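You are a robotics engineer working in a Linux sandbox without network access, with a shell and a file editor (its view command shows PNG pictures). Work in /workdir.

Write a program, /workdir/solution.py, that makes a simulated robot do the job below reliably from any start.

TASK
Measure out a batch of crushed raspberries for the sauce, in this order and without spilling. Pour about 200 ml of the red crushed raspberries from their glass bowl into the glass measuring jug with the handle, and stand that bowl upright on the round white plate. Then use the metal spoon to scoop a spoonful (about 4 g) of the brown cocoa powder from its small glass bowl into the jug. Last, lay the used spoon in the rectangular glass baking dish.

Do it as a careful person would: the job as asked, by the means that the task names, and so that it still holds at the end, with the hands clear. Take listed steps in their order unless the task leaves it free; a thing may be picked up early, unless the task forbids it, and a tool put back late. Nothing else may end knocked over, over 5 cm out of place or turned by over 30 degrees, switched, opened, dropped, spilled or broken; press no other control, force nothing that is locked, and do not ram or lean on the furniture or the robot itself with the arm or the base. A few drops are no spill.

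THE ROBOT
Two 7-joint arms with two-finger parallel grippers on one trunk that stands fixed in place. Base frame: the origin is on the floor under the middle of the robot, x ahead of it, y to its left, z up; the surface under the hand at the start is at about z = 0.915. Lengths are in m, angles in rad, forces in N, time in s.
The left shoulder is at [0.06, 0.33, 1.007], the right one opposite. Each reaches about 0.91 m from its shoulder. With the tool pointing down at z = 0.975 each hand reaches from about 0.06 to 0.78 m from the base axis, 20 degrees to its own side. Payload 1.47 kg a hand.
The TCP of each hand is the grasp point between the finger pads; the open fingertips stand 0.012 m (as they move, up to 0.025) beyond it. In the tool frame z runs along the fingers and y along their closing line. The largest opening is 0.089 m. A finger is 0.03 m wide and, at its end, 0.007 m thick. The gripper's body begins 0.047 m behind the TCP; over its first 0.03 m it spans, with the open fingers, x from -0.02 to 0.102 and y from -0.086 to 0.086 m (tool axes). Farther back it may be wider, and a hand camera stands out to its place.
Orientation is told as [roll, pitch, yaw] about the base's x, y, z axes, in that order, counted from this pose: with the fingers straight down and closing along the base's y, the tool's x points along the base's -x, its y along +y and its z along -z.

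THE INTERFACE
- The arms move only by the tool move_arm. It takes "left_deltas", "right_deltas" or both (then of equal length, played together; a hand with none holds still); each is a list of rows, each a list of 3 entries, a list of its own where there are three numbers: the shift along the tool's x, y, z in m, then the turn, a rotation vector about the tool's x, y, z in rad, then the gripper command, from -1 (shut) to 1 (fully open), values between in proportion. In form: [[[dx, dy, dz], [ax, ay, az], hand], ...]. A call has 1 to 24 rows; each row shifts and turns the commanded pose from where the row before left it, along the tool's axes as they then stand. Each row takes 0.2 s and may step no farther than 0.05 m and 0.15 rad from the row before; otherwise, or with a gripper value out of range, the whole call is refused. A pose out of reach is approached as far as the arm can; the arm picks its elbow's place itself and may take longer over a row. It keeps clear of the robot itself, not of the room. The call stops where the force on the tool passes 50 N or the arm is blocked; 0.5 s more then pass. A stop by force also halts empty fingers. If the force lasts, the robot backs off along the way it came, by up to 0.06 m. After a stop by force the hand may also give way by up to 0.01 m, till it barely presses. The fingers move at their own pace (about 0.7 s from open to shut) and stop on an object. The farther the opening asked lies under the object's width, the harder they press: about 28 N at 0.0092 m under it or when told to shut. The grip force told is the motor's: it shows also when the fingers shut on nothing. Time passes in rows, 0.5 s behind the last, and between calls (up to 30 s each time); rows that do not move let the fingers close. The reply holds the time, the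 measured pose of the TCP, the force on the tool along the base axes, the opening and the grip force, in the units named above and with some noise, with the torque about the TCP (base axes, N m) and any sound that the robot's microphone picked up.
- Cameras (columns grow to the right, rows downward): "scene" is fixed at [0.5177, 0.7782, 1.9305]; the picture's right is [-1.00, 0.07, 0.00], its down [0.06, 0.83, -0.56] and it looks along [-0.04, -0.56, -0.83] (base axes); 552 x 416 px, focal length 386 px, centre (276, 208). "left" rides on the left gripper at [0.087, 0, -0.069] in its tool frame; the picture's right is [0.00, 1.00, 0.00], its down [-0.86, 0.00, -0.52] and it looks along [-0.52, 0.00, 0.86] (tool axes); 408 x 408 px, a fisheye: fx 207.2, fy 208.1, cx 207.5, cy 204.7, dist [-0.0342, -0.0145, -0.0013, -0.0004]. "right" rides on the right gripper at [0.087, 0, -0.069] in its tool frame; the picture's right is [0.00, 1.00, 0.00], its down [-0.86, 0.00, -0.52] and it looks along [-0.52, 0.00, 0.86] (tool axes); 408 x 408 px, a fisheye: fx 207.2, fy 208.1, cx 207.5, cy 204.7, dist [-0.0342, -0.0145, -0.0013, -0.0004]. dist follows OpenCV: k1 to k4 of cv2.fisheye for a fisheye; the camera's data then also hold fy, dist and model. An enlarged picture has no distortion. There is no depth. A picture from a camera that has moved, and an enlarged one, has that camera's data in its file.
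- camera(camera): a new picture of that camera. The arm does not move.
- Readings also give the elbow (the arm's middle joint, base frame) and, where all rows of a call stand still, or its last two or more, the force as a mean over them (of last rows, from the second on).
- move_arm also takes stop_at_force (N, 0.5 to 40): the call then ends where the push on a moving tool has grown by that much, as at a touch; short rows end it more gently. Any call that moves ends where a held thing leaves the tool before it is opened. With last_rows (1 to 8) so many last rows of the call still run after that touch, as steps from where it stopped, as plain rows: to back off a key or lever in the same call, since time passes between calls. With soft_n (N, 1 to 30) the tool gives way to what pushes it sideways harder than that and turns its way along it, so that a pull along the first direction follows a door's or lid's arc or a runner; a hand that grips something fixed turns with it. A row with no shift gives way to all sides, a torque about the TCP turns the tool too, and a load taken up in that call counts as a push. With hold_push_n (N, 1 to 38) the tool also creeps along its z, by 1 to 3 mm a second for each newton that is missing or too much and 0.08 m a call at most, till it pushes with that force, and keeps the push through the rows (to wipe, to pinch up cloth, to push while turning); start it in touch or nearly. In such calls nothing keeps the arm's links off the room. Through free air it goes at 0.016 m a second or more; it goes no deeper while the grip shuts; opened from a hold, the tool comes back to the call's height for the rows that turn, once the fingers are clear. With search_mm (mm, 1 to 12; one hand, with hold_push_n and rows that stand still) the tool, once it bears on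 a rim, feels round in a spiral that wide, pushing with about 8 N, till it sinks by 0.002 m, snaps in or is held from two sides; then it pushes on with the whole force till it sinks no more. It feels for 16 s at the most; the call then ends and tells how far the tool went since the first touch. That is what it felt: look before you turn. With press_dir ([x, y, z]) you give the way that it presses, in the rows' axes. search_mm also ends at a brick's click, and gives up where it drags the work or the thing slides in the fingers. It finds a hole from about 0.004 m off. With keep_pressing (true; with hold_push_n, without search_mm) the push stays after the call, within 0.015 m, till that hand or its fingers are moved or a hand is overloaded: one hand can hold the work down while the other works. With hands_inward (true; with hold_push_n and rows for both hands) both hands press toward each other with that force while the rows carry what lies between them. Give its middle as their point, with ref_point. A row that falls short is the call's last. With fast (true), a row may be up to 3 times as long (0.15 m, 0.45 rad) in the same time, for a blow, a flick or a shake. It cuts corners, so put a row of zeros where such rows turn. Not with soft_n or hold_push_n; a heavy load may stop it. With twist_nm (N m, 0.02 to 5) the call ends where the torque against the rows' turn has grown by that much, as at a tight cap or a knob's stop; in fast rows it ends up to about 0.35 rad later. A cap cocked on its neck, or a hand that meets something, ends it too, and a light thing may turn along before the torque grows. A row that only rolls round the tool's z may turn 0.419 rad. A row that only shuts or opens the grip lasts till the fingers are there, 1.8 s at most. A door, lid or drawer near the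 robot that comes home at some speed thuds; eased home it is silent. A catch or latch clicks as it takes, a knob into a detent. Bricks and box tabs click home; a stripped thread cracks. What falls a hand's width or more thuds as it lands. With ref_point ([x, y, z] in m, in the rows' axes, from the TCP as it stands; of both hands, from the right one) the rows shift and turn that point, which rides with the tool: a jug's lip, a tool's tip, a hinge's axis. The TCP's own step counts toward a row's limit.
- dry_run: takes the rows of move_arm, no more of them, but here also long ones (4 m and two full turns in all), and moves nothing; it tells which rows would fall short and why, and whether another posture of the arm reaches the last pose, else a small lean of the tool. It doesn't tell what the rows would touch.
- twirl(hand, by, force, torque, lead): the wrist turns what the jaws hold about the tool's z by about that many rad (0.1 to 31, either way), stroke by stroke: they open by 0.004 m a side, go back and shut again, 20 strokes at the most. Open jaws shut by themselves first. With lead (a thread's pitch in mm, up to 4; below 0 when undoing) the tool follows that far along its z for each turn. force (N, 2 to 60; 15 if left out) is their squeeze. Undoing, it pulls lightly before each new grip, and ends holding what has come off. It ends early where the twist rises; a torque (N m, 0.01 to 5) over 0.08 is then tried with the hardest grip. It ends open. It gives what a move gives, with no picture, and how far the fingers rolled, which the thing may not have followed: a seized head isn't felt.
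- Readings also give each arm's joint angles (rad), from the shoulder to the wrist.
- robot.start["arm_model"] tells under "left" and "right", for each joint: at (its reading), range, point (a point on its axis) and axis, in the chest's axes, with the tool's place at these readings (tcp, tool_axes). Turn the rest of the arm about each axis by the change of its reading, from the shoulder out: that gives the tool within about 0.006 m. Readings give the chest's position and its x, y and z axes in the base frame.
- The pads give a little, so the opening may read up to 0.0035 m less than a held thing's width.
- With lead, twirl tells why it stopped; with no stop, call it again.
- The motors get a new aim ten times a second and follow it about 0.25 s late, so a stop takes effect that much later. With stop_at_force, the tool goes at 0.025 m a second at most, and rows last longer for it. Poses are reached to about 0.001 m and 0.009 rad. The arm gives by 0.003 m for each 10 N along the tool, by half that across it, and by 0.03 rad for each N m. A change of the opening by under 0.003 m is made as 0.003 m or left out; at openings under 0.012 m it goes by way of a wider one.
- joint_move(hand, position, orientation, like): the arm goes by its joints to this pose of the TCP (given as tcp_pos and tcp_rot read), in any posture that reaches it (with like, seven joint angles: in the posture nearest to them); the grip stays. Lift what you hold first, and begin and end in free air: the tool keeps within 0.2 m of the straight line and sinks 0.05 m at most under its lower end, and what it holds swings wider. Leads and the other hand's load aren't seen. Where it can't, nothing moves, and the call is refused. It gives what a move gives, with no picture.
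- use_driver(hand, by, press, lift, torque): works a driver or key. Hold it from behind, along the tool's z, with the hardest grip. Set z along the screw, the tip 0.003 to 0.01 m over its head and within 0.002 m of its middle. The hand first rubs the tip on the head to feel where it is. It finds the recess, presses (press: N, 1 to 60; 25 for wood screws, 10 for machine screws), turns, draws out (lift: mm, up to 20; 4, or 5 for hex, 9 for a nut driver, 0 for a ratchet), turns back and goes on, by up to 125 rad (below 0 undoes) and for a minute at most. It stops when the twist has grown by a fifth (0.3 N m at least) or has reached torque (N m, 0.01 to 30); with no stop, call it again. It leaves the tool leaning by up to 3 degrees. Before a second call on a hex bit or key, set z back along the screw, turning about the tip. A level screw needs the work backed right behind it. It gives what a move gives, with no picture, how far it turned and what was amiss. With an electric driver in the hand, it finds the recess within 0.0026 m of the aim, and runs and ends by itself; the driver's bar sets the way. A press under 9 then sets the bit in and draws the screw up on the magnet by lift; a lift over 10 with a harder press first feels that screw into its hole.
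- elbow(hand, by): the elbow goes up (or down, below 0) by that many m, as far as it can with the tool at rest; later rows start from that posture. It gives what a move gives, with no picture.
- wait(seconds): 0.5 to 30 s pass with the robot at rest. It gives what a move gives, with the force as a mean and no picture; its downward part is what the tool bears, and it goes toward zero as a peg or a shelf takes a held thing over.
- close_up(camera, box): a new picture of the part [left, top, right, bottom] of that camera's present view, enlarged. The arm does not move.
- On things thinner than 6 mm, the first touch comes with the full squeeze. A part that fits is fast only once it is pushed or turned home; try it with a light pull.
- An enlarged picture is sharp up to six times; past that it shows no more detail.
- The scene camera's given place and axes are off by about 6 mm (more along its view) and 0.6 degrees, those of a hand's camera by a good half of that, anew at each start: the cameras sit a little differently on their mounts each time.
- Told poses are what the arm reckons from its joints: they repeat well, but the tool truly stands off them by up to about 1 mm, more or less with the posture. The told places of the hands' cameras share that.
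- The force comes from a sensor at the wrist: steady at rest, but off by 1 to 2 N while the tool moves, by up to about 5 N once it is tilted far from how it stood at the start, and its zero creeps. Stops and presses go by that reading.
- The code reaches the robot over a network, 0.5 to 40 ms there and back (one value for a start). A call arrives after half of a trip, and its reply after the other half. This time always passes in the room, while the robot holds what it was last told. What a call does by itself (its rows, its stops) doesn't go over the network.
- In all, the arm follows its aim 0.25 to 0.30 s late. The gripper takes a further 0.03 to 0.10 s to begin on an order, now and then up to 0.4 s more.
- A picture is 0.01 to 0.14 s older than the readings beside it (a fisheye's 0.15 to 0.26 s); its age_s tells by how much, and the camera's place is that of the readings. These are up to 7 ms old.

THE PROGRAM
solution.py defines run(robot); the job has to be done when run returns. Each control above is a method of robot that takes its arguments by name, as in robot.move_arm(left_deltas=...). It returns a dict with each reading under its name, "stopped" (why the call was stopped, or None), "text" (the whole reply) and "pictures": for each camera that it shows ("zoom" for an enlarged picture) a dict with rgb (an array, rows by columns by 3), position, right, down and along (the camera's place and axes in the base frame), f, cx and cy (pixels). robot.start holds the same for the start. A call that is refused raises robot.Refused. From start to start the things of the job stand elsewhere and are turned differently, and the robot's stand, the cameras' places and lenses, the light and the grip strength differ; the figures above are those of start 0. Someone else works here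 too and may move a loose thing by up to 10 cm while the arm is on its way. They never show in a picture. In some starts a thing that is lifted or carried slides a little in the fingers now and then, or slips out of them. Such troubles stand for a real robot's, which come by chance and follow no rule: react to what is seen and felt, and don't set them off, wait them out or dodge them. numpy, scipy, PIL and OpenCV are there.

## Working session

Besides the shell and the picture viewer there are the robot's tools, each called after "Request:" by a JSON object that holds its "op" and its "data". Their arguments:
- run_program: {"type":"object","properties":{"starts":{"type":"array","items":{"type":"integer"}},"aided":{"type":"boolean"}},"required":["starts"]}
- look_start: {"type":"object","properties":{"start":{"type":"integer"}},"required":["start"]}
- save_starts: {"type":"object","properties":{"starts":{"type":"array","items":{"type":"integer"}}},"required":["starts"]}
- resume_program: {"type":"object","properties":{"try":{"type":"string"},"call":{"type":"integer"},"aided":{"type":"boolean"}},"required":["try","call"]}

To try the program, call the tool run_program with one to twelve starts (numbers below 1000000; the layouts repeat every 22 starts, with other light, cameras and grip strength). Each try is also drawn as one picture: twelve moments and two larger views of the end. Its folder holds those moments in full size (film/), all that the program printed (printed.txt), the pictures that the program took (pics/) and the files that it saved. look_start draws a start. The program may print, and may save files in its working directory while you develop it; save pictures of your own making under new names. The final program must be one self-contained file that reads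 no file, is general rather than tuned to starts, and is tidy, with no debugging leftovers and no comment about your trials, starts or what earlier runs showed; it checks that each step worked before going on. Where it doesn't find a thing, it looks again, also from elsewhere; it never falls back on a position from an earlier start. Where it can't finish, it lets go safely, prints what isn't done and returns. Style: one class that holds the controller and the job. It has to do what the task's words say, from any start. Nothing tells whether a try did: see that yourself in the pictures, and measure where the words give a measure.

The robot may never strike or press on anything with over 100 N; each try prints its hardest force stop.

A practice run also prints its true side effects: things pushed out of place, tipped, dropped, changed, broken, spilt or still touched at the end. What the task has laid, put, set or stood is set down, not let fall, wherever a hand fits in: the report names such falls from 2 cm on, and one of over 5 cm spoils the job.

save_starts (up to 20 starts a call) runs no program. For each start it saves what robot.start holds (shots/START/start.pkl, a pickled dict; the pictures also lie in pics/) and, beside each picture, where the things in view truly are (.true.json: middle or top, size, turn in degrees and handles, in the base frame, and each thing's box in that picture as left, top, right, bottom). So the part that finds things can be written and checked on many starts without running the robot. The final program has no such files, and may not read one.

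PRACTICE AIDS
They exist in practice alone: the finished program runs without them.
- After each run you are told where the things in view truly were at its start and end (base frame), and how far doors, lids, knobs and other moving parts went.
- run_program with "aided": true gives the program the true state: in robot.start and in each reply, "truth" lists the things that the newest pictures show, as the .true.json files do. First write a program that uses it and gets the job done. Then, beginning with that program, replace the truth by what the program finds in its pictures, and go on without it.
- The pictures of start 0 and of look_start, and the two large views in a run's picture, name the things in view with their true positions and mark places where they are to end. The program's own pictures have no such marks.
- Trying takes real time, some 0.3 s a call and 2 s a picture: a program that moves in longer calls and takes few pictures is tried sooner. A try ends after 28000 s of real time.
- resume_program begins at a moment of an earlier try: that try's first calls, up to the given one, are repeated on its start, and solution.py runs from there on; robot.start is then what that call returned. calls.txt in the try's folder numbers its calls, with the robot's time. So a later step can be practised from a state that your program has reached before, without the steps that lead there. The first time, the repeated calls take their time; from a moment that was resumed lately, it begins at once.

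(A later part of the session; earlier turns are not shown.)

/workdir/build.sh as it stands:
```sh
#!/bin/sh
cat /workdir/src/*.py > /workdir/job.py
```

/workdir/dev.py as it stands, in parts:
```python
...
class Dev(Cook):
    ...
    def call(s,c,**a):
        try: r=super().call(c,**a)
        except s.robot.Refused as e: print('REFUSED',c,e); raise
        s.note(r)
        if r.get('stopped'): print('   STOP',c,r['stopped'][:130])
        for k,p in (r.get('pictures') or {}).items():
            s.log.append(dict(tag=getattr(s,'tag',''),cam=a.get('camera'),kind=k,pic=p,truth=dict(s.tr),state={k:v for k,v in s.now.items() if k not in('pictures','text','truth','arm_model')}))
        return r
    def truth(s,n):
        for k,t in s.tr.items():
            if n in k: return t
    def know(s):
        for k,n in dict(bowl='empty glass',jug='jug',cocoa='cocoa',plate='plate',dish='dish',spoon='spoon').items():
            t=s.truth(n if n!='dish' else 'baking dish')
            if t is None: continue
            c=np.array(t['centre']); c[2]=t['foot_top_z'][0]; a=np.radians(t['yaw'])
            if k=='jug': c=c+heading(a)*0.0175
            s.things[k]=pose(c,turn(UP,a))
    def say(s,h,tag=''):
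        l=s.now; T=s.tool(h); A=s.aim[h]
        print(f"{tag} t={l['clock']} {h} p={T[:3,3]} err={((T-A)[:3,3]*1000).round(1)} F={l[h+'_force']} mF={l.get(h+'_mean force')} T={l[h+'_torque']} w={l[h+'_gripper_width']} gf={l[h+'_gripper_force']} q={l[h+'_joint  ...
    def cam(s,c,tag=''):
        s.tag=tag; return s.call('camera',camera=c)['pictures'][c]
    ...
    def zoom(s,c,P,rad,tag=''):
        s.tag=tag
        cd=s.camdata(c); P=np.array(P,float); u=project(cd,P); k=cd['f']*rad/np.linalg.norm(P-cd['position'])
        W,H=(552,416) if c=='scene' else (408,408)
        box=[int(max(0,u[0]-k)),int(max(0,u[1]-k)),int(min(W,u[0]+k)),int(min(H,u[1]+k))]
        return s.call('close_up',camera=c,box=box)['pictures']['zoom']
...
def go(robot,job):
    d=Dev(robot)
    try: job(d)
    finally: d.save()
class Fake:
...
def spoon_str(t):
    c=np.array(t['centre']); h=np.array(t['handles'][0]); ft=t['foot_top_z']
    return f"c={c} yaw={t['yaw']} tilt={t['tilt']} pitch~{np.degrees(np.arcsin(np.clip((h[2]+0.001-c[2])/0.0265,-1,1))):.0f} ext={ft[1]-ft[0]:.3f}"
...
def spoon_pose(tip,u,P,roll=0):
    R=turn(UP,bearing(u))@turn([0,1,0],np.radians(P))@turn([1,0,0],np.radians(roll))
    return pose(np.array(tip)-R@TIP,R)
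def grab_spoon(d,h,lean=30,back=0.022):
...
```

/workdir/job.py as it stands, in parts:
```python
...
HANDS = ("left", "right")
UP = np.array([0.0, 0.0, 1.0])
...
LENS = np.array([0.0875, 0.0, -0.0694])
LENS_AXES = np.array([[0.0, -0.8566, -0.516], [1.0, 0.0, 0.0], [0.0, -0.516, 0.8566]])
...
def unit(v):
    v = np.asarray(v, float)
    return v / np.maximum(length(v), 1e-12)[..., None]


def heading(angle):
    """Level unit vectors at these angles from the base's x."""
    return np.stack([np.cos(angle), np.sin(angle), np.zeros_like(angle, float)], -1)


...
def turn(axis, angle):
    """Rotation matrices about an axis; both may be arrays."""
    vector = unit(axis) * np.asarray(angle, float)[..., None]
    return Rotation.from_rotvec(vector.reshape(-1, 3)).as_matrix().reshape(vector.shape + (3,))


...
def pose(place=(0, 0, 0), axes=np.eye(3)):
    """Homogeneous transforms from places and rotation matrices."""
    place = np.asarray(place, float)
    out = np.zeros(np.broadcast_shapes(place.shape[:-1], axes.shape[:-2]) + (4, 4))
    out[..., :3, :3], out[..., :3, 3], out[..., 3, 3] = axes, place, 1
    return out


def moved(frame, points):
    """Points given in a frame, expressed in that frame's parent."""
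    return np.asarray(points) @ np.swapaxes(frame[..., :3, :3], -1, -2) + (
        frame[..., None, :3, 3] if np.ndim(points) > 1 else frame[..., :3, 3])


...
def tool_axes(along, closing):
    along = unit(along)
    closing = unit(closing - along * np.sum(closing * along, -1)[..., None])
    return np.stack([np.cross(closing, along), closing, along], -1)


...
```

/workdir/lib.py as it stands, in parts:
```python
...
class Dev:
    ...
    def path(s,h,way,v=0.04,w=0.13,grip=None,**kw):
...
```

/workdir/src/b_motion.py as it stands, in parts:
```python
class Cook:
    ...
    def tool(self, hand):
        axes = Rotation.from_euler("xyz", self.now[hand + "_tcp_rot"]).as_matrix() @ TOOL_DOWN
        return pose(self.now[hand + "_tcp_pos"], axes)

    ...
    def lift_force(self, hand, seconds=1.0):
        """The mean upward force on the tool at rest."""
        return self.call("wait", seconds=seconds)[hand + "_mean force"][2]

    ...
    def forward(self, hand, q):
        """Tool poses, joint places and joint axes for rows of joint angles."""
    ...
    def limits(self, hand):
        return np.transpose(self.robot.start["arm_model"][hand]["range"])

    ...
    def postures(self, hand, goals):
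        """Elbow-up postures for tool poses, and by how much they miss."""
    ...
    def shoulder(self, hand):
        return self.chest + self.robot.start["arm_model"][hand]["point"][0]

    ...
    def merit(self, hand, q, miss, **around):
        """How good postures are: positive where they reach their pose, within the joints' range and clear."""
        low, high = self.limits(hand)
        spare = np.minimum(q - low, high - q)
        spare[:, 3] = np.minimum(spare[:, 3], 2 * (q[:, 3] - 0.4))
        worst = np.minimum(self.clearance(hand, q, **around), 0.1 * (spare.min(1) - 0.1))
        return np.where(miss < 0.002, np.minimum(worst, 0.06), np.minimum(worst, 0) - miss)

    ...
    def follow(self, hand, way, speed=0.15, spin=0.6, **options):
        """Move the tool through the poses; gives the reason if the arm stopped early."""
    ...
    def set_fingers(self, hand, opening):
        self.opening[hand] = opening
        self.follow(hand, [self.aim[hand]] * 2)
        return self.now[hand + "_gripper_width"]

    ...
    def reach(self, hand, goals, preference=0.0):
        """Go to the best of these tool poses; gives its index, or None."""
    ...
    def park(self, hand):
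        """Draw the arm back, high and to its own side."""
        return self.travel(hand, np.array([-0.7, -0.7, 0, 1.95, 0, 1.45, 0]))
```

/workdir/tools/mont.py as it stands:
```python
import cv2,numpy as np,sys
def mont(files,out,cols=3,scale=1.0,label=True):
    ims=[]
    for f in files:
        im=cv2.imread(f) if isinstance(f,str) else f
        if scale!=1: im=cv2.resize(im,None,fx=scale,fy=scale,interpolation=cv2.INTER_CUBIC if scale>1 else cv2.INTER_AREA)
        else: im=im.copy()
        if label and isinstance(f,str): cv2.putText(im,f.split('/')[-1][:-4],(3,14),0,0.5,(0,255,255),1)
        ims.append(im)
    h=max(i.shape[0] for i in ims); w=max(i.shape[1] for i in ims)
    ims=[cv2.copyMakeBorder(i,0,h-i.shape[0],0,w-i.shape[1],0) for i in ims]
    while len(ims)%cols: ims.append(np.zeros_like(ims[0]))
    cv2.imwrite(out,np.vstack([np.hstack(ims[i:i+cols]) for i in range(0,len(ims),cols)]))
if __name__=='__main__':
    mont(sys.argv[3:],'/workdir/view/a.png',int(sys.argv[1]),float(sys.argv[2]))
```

View /workdir/view/a.png

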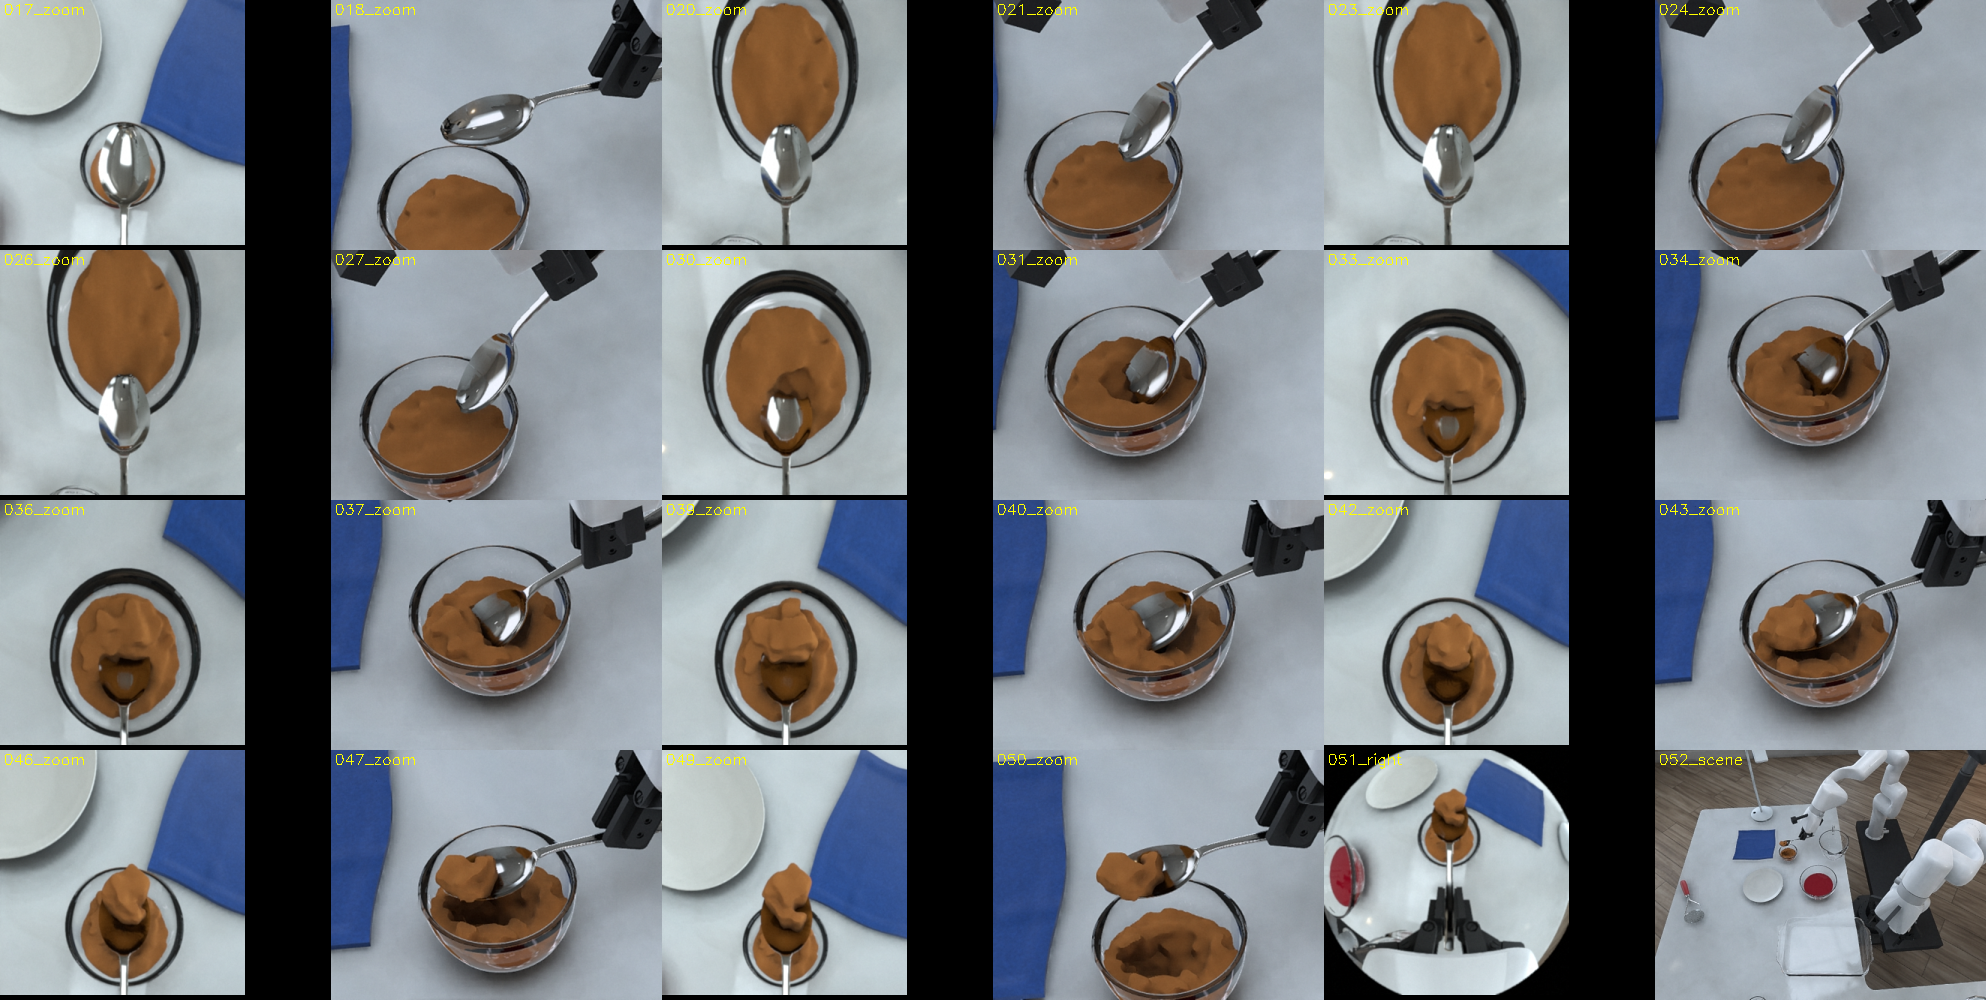

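```bash
cd /workdir; python3 tools/mont.py 4 0.8 $(ls runs/013_start0/pics/*.png | grep -v "^.*000_" | tail -n +25)
```

```text
(no output)
```

View /workdir/view/a.png

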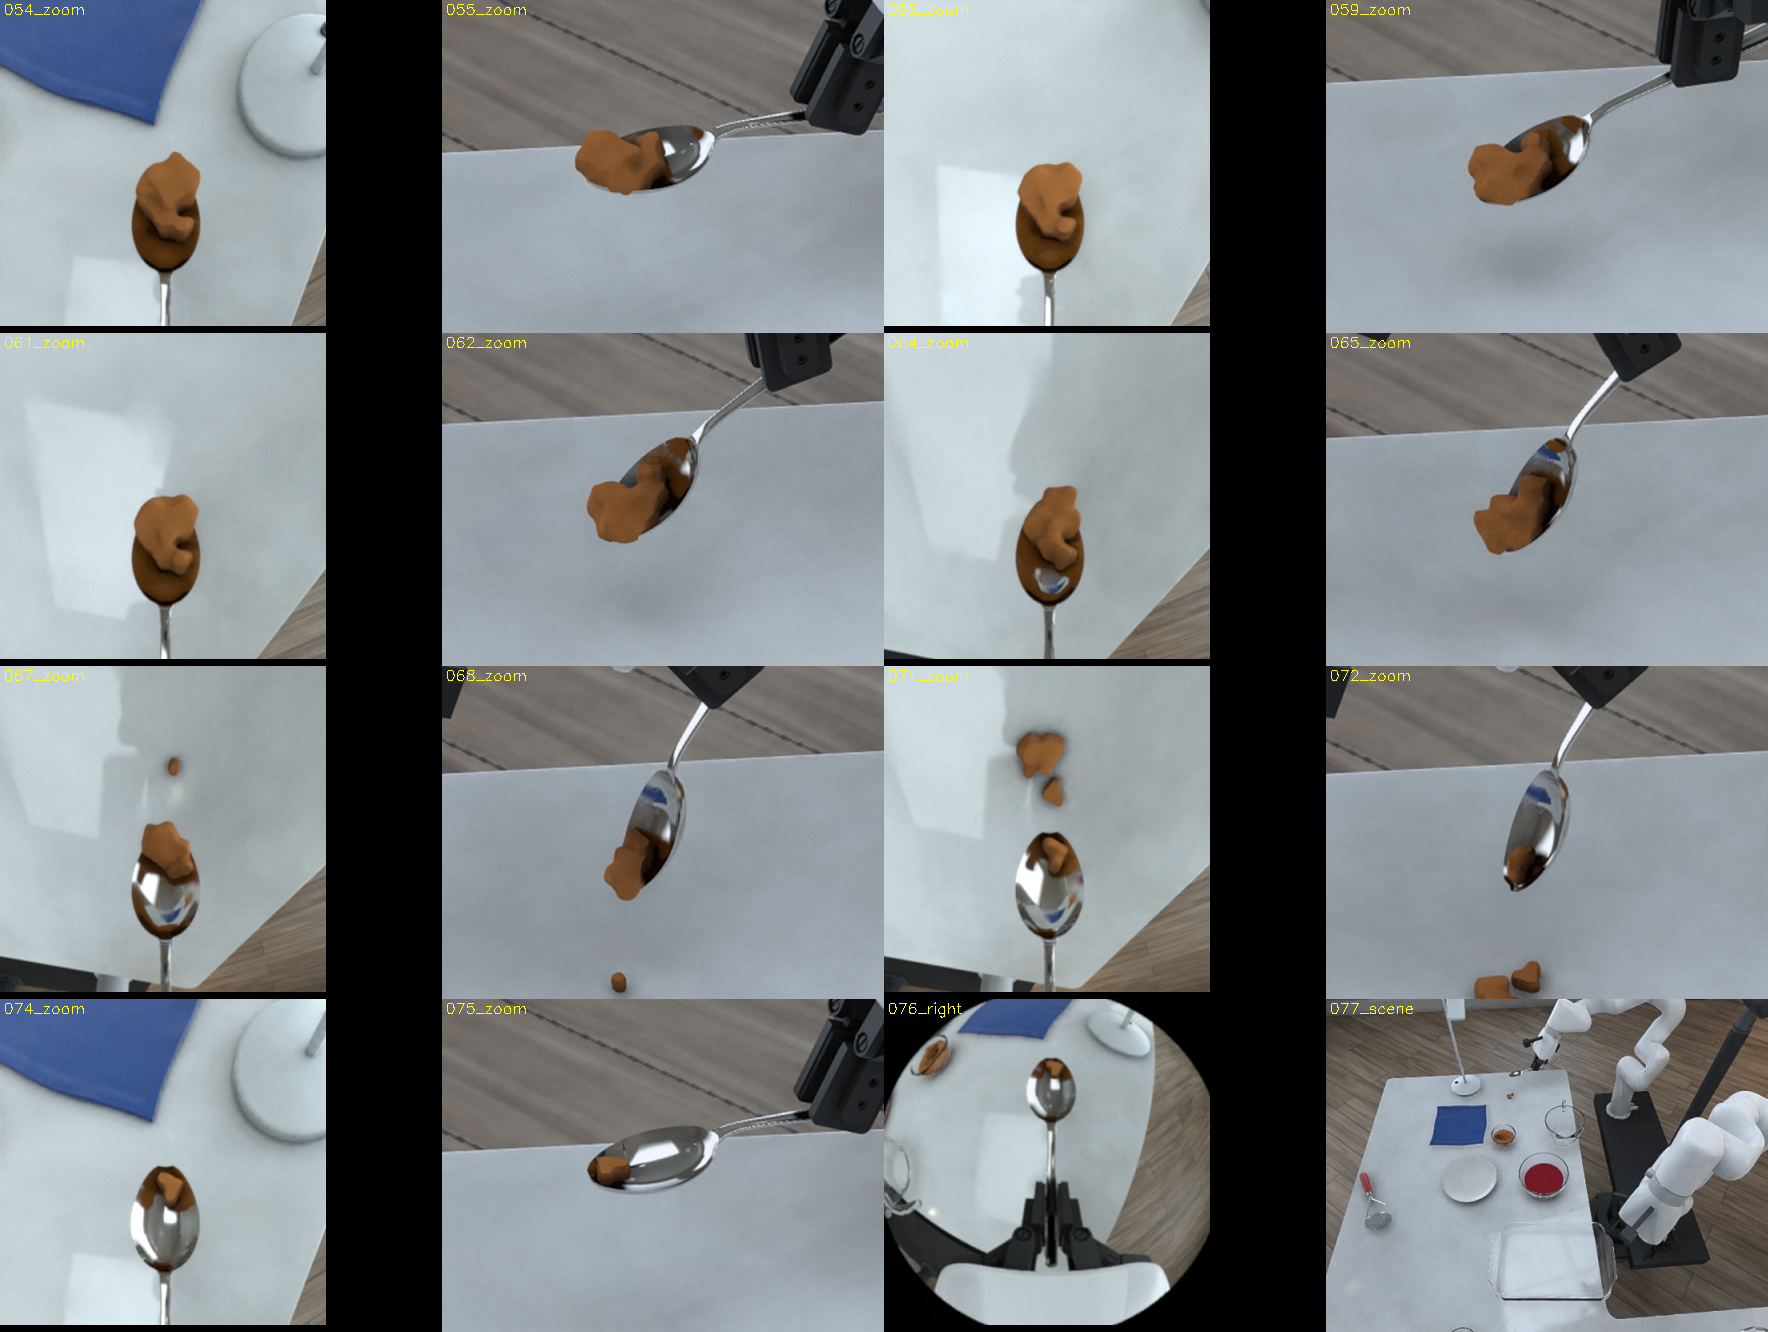

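```bash
cd /workdir; cat > solution.py <<'EOF'
import sys; sys.path.insert(0,'/workdir')
from dev import *
def run(robot): go(robot,job)
def job(d):
    d.know()
    h='right'
    C=d.things['cocoa'][:3,3].copy(); C[2]=0
    def weigh():
        g='left'
        r=unit(np.r_[d.shoulder(g)[:2]-C[:2],0]); r=turn(UP,0.5)@r
        R=tool_axes(-UP*np.cos(0.12)-r*np.sin(0.12),np.cross(UP,np.cross(r,UP)))
        G=C+r*0.0475+UP*0.975
        d.set_fingers(g,0.025)
        Gs=np.array([pose(G+UP*0.05,R),pose(G+UP*0.05,R@turn(UP,np.pi))])
        i=d.reach(g,Gs); print('reach',i); A=Gs[i]
        d.follow(g,[pose(-UP*0.02)@A]);d.follow(g,[A],speed=0.04); f0=[d.lift_force(g,3) for _ in range(2)]
        d.follow(g,[pose(-UP*0.05)@A],speed=0.04); d.set_fingers(g,0); d.follow(g,[A],speed=0.04); f1=[d.lift_force(g,3) for _ in range(3)]
        d.say(g,'held')
        d.follow(g,[pose(-UP*0.04)@A],speed=0.04); d.follow(g,[pose(-UP*0.055)@A],speed=0.01,stop_at_force=2); d.set_fingers(g,0.025); d.follow(g,[A],speed=0.04); f2=[d.lift_force(g,3) for _ in range(2)]
        print('WEIGHT',f0,f1,f2,(np.mean(f0)+np.mean(f2))/2-np.mean(f1), d.truth('cocoa')['centre'])
        d.follow(g,[pose(UP*0.1)@A]); d.park(g)
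    d.park('right')
    weigh()
    d.cam('scene'); d.know(); C=d.things['cocoa'][:3,3].copy(); C[2]=0
    grip=grab_spoon(d,h,lean=48); ig=np.linalg.inv(grip)
    def head(): return moved(d.tool(h)@grip,[0.063,0,0])
    def shot(tag):
        d.zoom(h,head(),0.045,tag); d.zoom('scene',head(),0.08,tag); print(tag,'    ',spoon_str(d.truth('spoon')), 'cocoa',d.truth('cocoa')['centre'])
    for k,(a,dz) in enumerate([(95,0),(95,-0.002),(-50,-0.002),(-50,-0.003),(95,-0.004),(-40,-0.004)]):
        u=heading(np.radians(a))
        def T(x,z,P,C=C): return spoon_pose(C+u*x+UP*z,u,P)@ig
        print(d.reach(h,T(-0.015,1.0,55)))
        way=[(-0.015,0.95,55),(-0.010,0.930+dz,52),(0.005,0.927+dz,45),(0.022,0.929+dz,35),(0.030,0.935+dz/2,26),(0.035,0.946,17),(0.035,0.961,7),(0.035,0.977,0),(0.035,1.02,0)]
        print(d.follow(h,[T(*w) for w in way],speed=0.03,spin=0.4)); shot('full%d'%k)
        D=np.array([0.48+0.03*(k%3),-0.27-0.05*(k//3),0])
        print(d.follow(h,[T(0.035,1.07,0),T(0,1.07,0,D),T(0,0.98,45,D),T(0,0.95,88,D)],speed=0.1,spin=0.5)); d.call('wait',seconds=1.0); shot('dump%d'%k)
        d.follow(h,[T(0,1.05,55,D)])
    d.park(h); d.cam('scene'); d.know(); C=d.things['cocoa'][:3,3].copy(); C[2]=0
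    weigh(); d.zoom('scene',[0.52,-0.3,0.915],0.1)
EOF
```

```text
(no output)
```

Request:
{"op": "run_program", "data": {"starts": [0], "aided": true}}

```text
start 0: the program ran to its end; ended at 295 s after 131 calls; force stops 0; side effects: none; picture: runs/014_start0/film.png
truly, at the start (base frame, m): empty glass bowl middle [0.483, 0.183, 0.955], turned 89.0 degrees; glass measuring jug middle [0.384, -0.058, 0.972], turned 85.0 degrees; side plate middle [0.758, 0.149, 0.925], turned 93.0 degrees; spoon middle [0.477, -0.284, 0.924], turned -81.0 degrees; small bowl of cocoa middle [0.631, -0.032, 0.94], turned -6.0 degrees; glass baking dish middle [0.478, 0.482, 0.941], turned -5.0 degrees
truly, at the end (base frame, m): empty glass bowl middle [0.483, 0.183, 0.955], turned 89.0 degrees; glass measuring jug middle [0.384, -0.058, 0.972], turned 85.0 degrees; side plate middle [0.758, 0.149, 0.925], turned 93.0 degrees; spoon middle [0.509, -0.473, 0.907], turned 76.0 degrees; small bowl of cocoa middle [0.613, 0.033, 0.94], turned -6.0 degrees; glass baking dish middle [0.478, 0.482, 0.941], turned -5.0 degrees
truly, parts that move: bowl drawer slides from 0 (shut) to 390 (open) mm: 0 at the start, 0 to 0 on the way, 0 at the end; baking drawer slides from 0 (shut) to 390 (open) mm: 0 at the start, 0 to 0 on the way, 0 at the end
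arm stopped in row 4 (left hand): the force on the tool changed by as much as was asked; the commanded pose now lies on the row's line
WEIGHT [-0.2, -0.21] [-1.91, -1.92, -1.93] [-0.24, -0.23] 1.7 [0.625, -0.031, 0.94]
reach 0
   STOP move_arm stopped in row 4 (right hand): the force on the tool changed by as much as was asked; the commanded pose now lies on the row's lin
gripped t=60.9 right p=[ 0.4713 -0.2439  0.9428] err=[-0.1  0.   0.1] F=[-0.4, -0.3, 0.6] mF=[-0.54, -0.13, 0.61] T=[0.1, -0.03, 0.05] w=0.0099 gf=27.9 q=[0.454, 0.099, 0.14, 2.122, -0.759, 1.415, 2.327]
lift c=[ 0.477 -0.279  1.038] yaw=-80.0 tilt=9 pitch~11 ext=0.045
None
None
full0      c=[ 0.63  -0.1    0.998] yaw=96.0 tilt=33 pitch~34 ext=0.120 cocoa [0.618, 0.028, 0.94]
None
dump0      c=[ 0.48  -0.295  1.056] yaw=-87.0 tilt=121 pitch~60 ext=0.173 cocoa [0.618, 0.03, 0.94]
   STOP move_arm stopped in row 5 (right hand): the held thing left the tool; the commanded pose is now the measured one
None
None
full1      c=[ 0.509 -0.473  0.907] yaw=76.0 tilt=19 pitch~-15 ext=0.077 cocoa [0.618, 0.03, 0.94]
None
dump1      c=[ 0.509 -0.473  0.907] yaw=76.0 tilt=19 pitch~-15 ext=0.077 cocoa [0.618, 0.03, 0.94]
None
None
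full2      c=[ 0.509 -0.473  0.907] yaw=76.0 tilt=19 pitch~-15 ext=0.077 cocoa [0.618, 0.03, 0.94]
None
dump2      c=[ 0.509 -0.473  0.907] yaw=76.0 tilt=19 pitch~-15 ext=0.077 cocoa [0.618, 0.03, 0.94]
None
None
full3      c=[ 0.509 -0.473  0.907] yaw=76.0 tilt=19 pitch~-15 ext=0.077 cocoa [0.618, 0.03, 0.94]
None
dump3      c=[ 0.509 -0.473  0.907] yaw=76.0 tilt=19 pitch~-15 ext=0.077 cocoa [0.618, 0.03, 0.94]
None
None
full4      c=[ 0.509 -0.473  0.907] yaw=76.0 tilt=19 pitch~-15 ext=0.077 cocoa [0.618, 0.03, 0.94]
None
dump4      c=[ 0.509 -0.473  0.907] yaw=76.0 tilt=19 pitch~-15 ext=0.077 cocoa [0.618, 0.03, 0.94]
None
None
full5      c=[ 0.509 -0.473  0.907] yaw=76.0 tilt=19 pitch~-15 ext=0.077 cocoa [0.618, 0.03, 0.94]
None
dump5      c=[ 0.509 -0.473  0.907] yaw=76.0 tilt=19 pitch~-15 ext=0.077 cocoa [0.618, 0.03, 0.94]
reach 0
held t=276.8 left p=[0.5704 0.0317 1.0254] err=[-0.1  2.   0.4] F=[-0.1, -0.1, -1.8] mF=[-0.05, -0.11, -1.87] T=[0.02, 0.07, -0.01] w=0.0065 gf=28.0 q=[0.527, 0.312, 0.03, 1.501, -0.077, 1.23, -0.99]
   STOP move_arm stopped in row 4 (left hand): the force on the tool changed by as much as was asked; the commanded pose now lies on the row's line
WEIGHT [-0.26, -0.23] [-1.89, -1.86, -1.87] [-0.19, -0.22] 1.6483333333333332 [0.613, 0.033, 0.94]
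```

```bash
cd /workdir; cat > tools/t4.py <<'EOF'
import sys; sys.path.insert(0,'/workdir')
from dev import *
import json
d=Dev(Fake(0))
for h in HANDS:
    for q in ([-0.7,-0.7,0,1.95,0,1.45,0],):
        T,pl,_=d.forward(h,np.array(q)); print(h,T[0],pl[0],moved(T[0],LENS),T[0][:3,:3]@LENS_AXES[:,2])
print(d.limits('left'))
for s in range(44):
    for c in ('scene','left','right'):
        for t in json.load(open(f'shots/{s}/pics/000_{c}.true.json'))['things']:
            if 'lamp' in t['name'] : print(s,c,t)
EOF
python3 tools/t4.py | cut -c1-250 | head -70
```

```text
left [[ 0.6916  0.6441  0.3268  0.3094]
 [ 0.5824 -0.7649  0.2752  0.54  ]
 [ 0.4272  0.0001 -0.9041  1.256 ]
 [ 0.      0.      0.      1.    ]] [[ 0.0599  0.33    1.0072]
 [ 0.0599  0.33    1.0072]
 [-0.0845  0.2084  1.2313]
 [-0.0537  0.2343  1.2651]
 [ 0.1761  0.428   1.4466]
 [ 0.1761  0.428   1.4466]
 [ 0.2604  0.4988  1.3914]] [0.3472 0.5719 1.3561] [-0.0769 -0.0648 -0.9949]
right [[ 0.6914 -0.6442  0.3269  0.3093]
 [-0.5824 -0.7648 -0.2753 -0.5402]
 [ 0.4274 -0.     -0.9041  1.256 ]
 [ 0.      0.      0.      1.    ]] [[ 0.0599 -0.33    1.0072]
 [ 0.0599 -0.33    1.0072]
 [-0.0845 -0.2084  1.2313]
 [-0.0537 -0.2343  1.2651]
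 [ 0.1762 -0.4279  1.4467]
 [ 0.1762 -0.4279  1.4467]
 [ 0.2604 -0.4989  1.3914]] [ 0.3471 -0.5721  1.3561] [-0.0767  0.0647 -0.995 ]
[[-3.0543 -2.0246 -3.0543 -0.0524 -3.0543 -1.6581 -3.0543]
 [ 3.0543  2.0595  3.0543  3.1591  3.0543  3.1067  3.0543]]
4 scene {'name': 'rechargeable work lamp', 'centre': [0.675, -0.263, 1.146], 'size': [0.181, 0.189, 0.461], 'yaw': 90.0, 'tilt': 0, 'foot_top_z': [0.915, 1.376], 'box': [146, 0, 194, 149]}
4 left {'name': 'rechargeable work lamp', 'centre': [0.675, -0.263, 1.146], 'size': [0.181, 0.189, 0.461], 'yaw': 90.0, 'tilt': 0, 'foot_top_z': [0.915, 1.376], 'box': [51, 238, 109, 316]}
4 right {'name': 'rechargeable work lamp', 'centre': [0.675, -0.263, 1.146], 'size': [0.181, 0.189, 0.461], 'yaw': 90.0, 'tilt': 0, 'foot_top_z': [0.915, 1.376], 'box': [54, 212, 147, 336]}
```

```bash
cd /workdir; python3 tools/mont.py 4 0.9 $(for s in 1 4 6 8 9 10 13 16 19 20 12 2; do echo shots/$s/pics/000_scene.png; done); python3 - <<'EOF'
import json,glob
names={}
for f in glob.glob('/workdir/shots/*/pics/*.true.json'):
    for t in json.load(open(f))['things']:
        names.setdefault(t['name'],[]).append(f.split('/')[3])
for k,v in names.items(): print(k,len(v),sorted(set(v))[:8])
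for t in json.load(open('/workdir/shots/4/pics/000_scene.true.json'))['things']: print(t)
EOF
```

```text
empty glass bowl 147 ['0', '1', '10', '109', '11', '12', '13', '14']
glass measuring jug 147 ['0', '1', '10', '109', '11', '12', '13', '14']
side plate 147 ['0', '1', '10', '109', '11', '12', '13', '14']
spoon 147 ['0', '1', '10', '109', '11', '12', '13', '14']
small bowl of cocoa 147 ['0', '1', '10', '109', '11', '12', '13', '14']
glass baking dish 147 ['0', '1', '10', '109', '11', '12', '13', '14']
bowl drawer 3 ['21']
rechargeable work lamp 3 ['4']
dish cloth 3 ['4']
{'name': 'empty glass bowl', 'centre': [0.458, 0.311, 0.955], 'size': [0.18, 0.175, 0.079], 'yaw': -84.0, 'tilt': 0, 'foot_top_z': [0.915, 0.994], 'box': [255, 221, 327, 287]}
{'name': 'glass measuring jug', 'centre': [0.38, 0.073, 0.972], 'size': [0.211, 0.152, 0.115], 'yaw': 90.0, 'tilt': 0, 'foot_top_z': [0.915, 1.03], 'handles': [[0.38, -0.021, 0.983]], 'box': [269, 148, 326, 213]}
{'name': 'side plate', 'centre': [0.757, 0.259, 0.925], 'size': [0.2, 0.197, 0.02], 'yaw': -55.0, 'tilt': 0, 'foot_top_z': [0.915, 0.935], 'box': [132, 239, 211, 306]}
{'name': 'spoon', 'centre': [0.348, -0.242, 0.924], 'size': [0.189, 0.039, 0.018], 'yaw': 165.0, 'tilt': 0, 'foot_top_z': [0.915, 0.933], 'handles': [[0.374, -0.249, 0.923]], 'box': [249, 120, 304, 128]}
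{'name': 'small bowl of cocoa', 'centre': [0.55, 0.07, 0.94], 'size': [0.1, 0.098, 0.051], 'yaw': -180.0, 'tilt': 0, 'foot_top_z': [0.915, 0.966], 'box': [218, 181, 253, 213]}
{'name': 'glass baking dish', 'centre': [0.45, 0.55, 0.941], 'size': [0.39, 0.24, 0.052], 'yaw': -180.0, 'tilt': 0, 'foot_top_z': [0.915, 0.967], 'handles': [[0.267, 0.55, 0.964], [0.633, 0.55, 0.964]], 'box': [232, 282, 415, 416]}
{'name': 'rechargeable work lamp', 'centre': [0.675, -0.263, 1.146], 'size': [0.181, 0.189, 0.461], 'yaw': 90.0, 'tilt': 0, 'foot_top_z': [0.915, 1.376], 'box': [146, 0, 194, 149]}
{'name': 'dish cloth', 'centre': [0.723, -0.038, 0.918], 'corners': [[0.614, -0.146, 0.918], [0.834, -0.152, 0.92], [0.839, 0.066, 0.918], [0.619, 0.072, 0.918]], 'top_z': 0.92, 'own_corners': [[0.834, -0.152, 0.92], [0.839, 0.066, 0.918], [0.619, 0.072, 0.918], [0.614, -0.146, 0.918]], 'lies_open': 1.0, 'box': [133, 158, 213, 223]}
```

View /workdir/view/a.png

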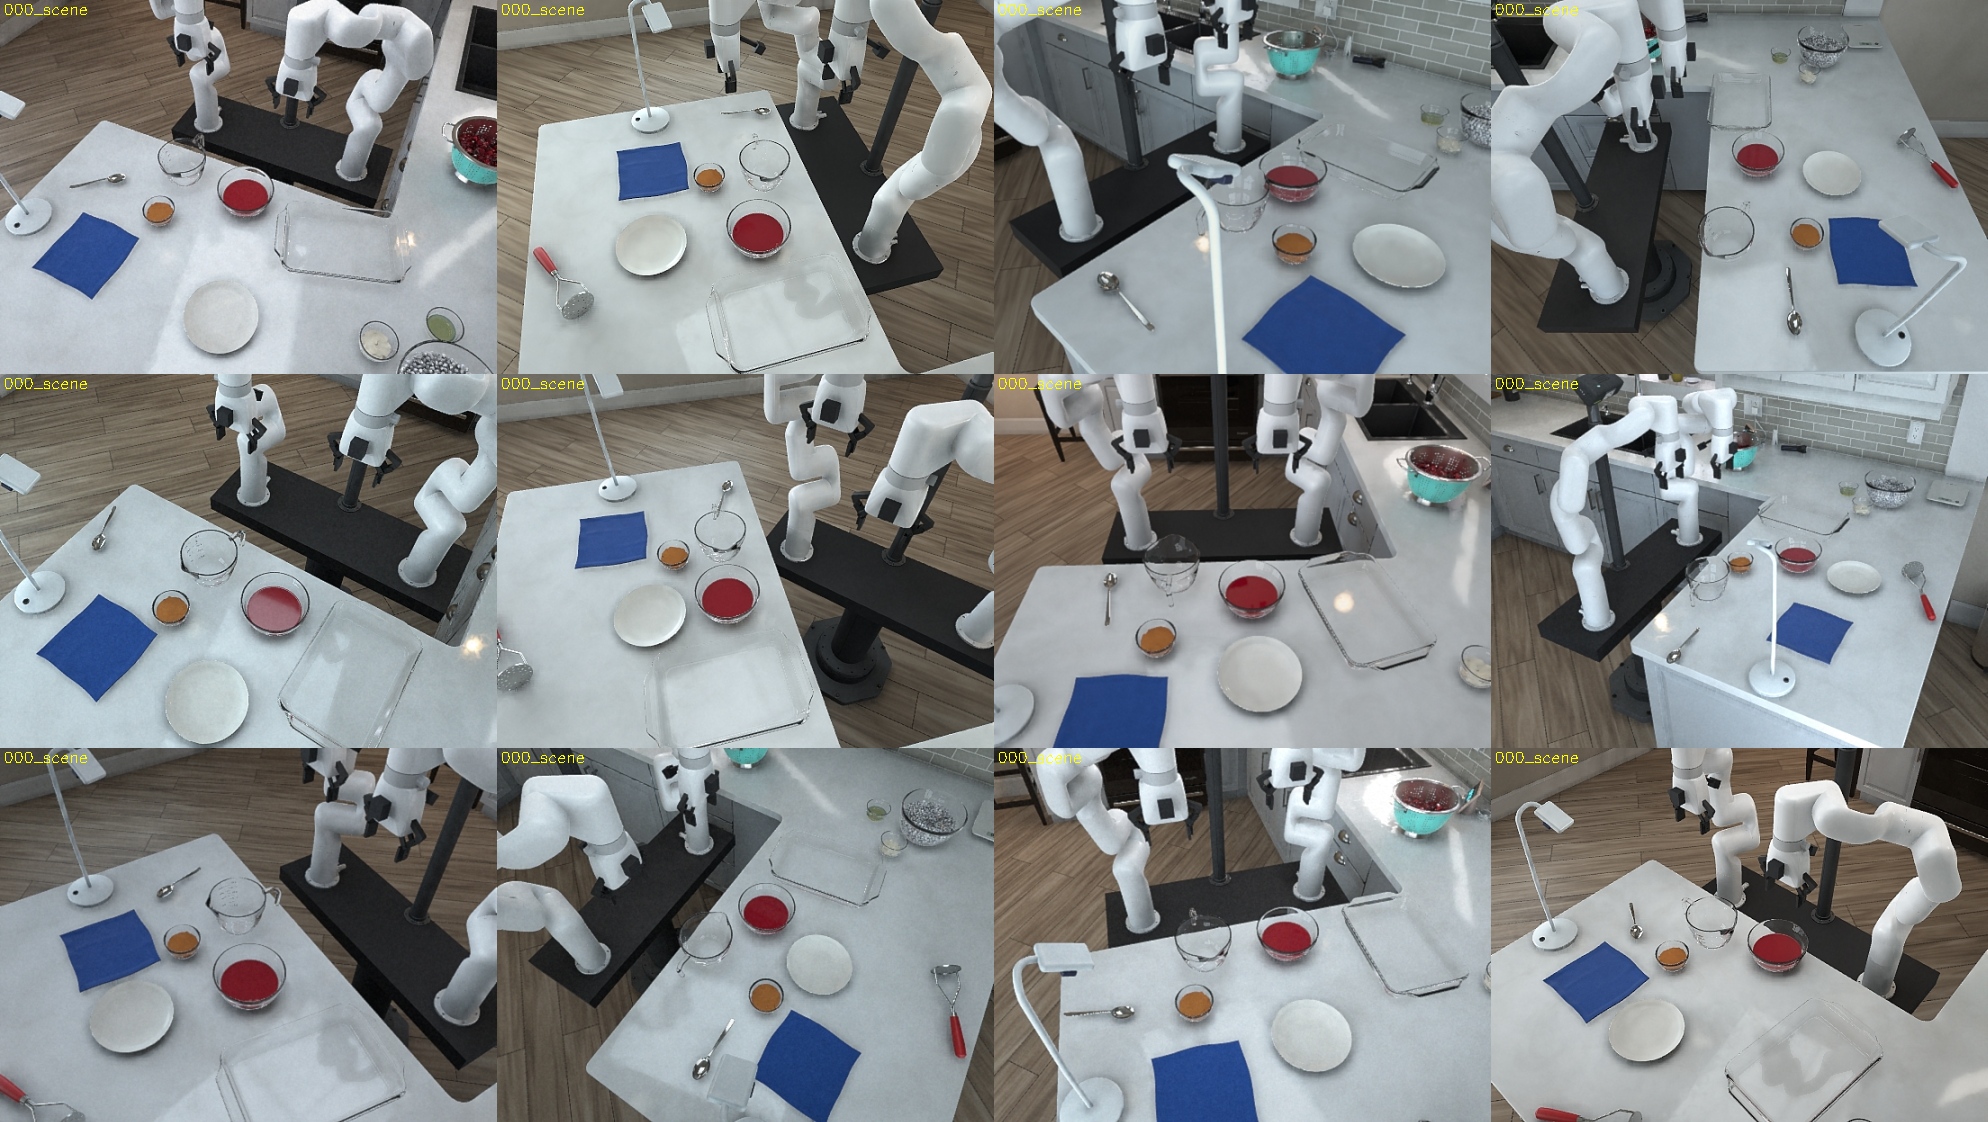

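```bash
cd /workdir; cat > tools/t4.py <<'EOF'
import sys; sys.path.insert(0,'/workdir')
from dev import *
d=Dev(Fake(0))
for h,sg in (('left',1),('right',-1)):
  for eye,target in (((0.25,0.5*sg,1.42),(0.62,0.1*sg,0.915)),((0.28,0.5*sg,1.45),(0.6,0.1*sg,0.915)),((0.3,0.5*sg,1.42),(0.6,0.15*sg,0.915)),((0.25,0.5*sg,1.42),(0.5,-0.45,0.915))):
    a=unit(np.array(target)-eye); dn=unit(np.cross(a,np.cross(a,UP)))
    R=Rotation.from_matrix(np.c_[np.cross(dn,a),dn,a]@LENS_AXES.T).as_matrix()
    G=pose(np.array(eye)-R@LENS,R)[None]
    q,miss=d.postures(h,G); print(h,eye,q,miss,d.merit(h,q,miss,alone=True)); print(d.forward(h,q)[1][0][[3,5]],G[0,:3,3])
EOF
python3 tools/t4.py
```

```text
left (0.25, 0.5, 1.42) [[-1.4853 -0.4565 -0.039   1.9947  1.2997  2.3333 -1.7247]] [0.] [0.06]
[[0.0509 0.2484 1.2933]
 [0.0664 0.5879 1.3818]] [0.284  0.4632 1.3202]
left (0.28, 0.5, 1.45) [[-1.378  -0.3624 -0.0306  1.8129  1.3105  2.3084 -1.6498]] [0.] [0.06]
[[0.0479 0.2765 1.2998]
 [0.1006 0.603  1.4177]] [0.3075 0.4656 1.3474]
left (0.3, 0.5, 1.42) [[-1.309  -0.3944 -0.0326  1.9033  1.2465  2.192  -1.7048]] [0.] [0.06]
[[0.0417 0.2685 1.2979]
 [0.1178 0.5968 1.3963]] [0.3271 0.4684 1.3164]
left (0.25, 0.5, 1.42) [[-1.3276 -0.2587 -0.0116  1.9679  1.4513  2.6494 -1.7386]] [0.] [0.0357]
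[[0.0535 0.3067 1.3039]
 [0.1338 0.6472 1.3334]] [0.2691 0.4273 1.3374]
right (0.25, -0.5, 1.42) [[-1.4856 -0.4566 -0.039   1.9946  1.2999  2.3338 -1.7245]] [0.] [0.06]
[[ 0.0509 -0.2484  1.2933]
 [ 0.0664 -0.5878  1.3819]] [ 0.284  -0.4632  1.3202]
right (0.28, -0.5, 1.45) [[-1.3783 -0.3625 -0.0307  1.8128  1.3107  2.3089 -1.6496]] [0.] [0.06]
[[ 0.0479 -0.2765  1.2997]
 [ 0.1005 -0.603   1.4178]] [ 0.3075 -0.4656  1.3474]
right (0.3, -0.5, 1.42) [[-1.3092 -0.3945 -0.0326  1.9033  1.2467  2.1925 -1.7047]] [0.] [0.06]
[[ 0.0417 -0.2684  1.2978]
 [ 0.1178 -0.5968  1.3964]] [ 0.3271 -0.4684  1.3164]
right (0.25, -0.5, 1.42) [[-1.4823 -0.7767 -0.0919  2.0388  0.9994  1.8929 -1.4048]] [0.] [0.06]
[[ 0.0403 -0.163   1.2528]
 [ 0.0358 -0.4664  1.4297]] [ 0.262  -0.4976  1.309 ]
```

```bash
cd /workdir; sed -i 's/np.array(\[-0.7, -0.7, 0, 1.95, 0, 1.45, 0\])/np.array([-1.31, -0.39, 0, 1.9, 1.25, 2.19, -1.7])/' src/b_motion.py; ./build.sh; cat > solution.py <<'EOF'
import sys; sys.path.insert(0,'/workdir')
from dev import *
def run(robot): go(robot,job)
def job(d):
    d.know()
    print(d.park('left'),d.park('right'))
    for c in ('scene','left','right'): d.cam(c,'base')
    d.know()
    rng=np.random.default_rng()
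    for n,rad in dict(bowl=0.16,jug=0.18,cocoa=0.12,plate=0.17,dish=0.3,spoon=0.16).items():
        for c in ('scene','left','right'):
            try: d.zoom(c,d.things[n][:3,3]+UP*0.03+rng.normal(size=3)*0.01,rad,n)
            except Exception as e: print(n,c,e)
EOF
```

```text
(no output)
```

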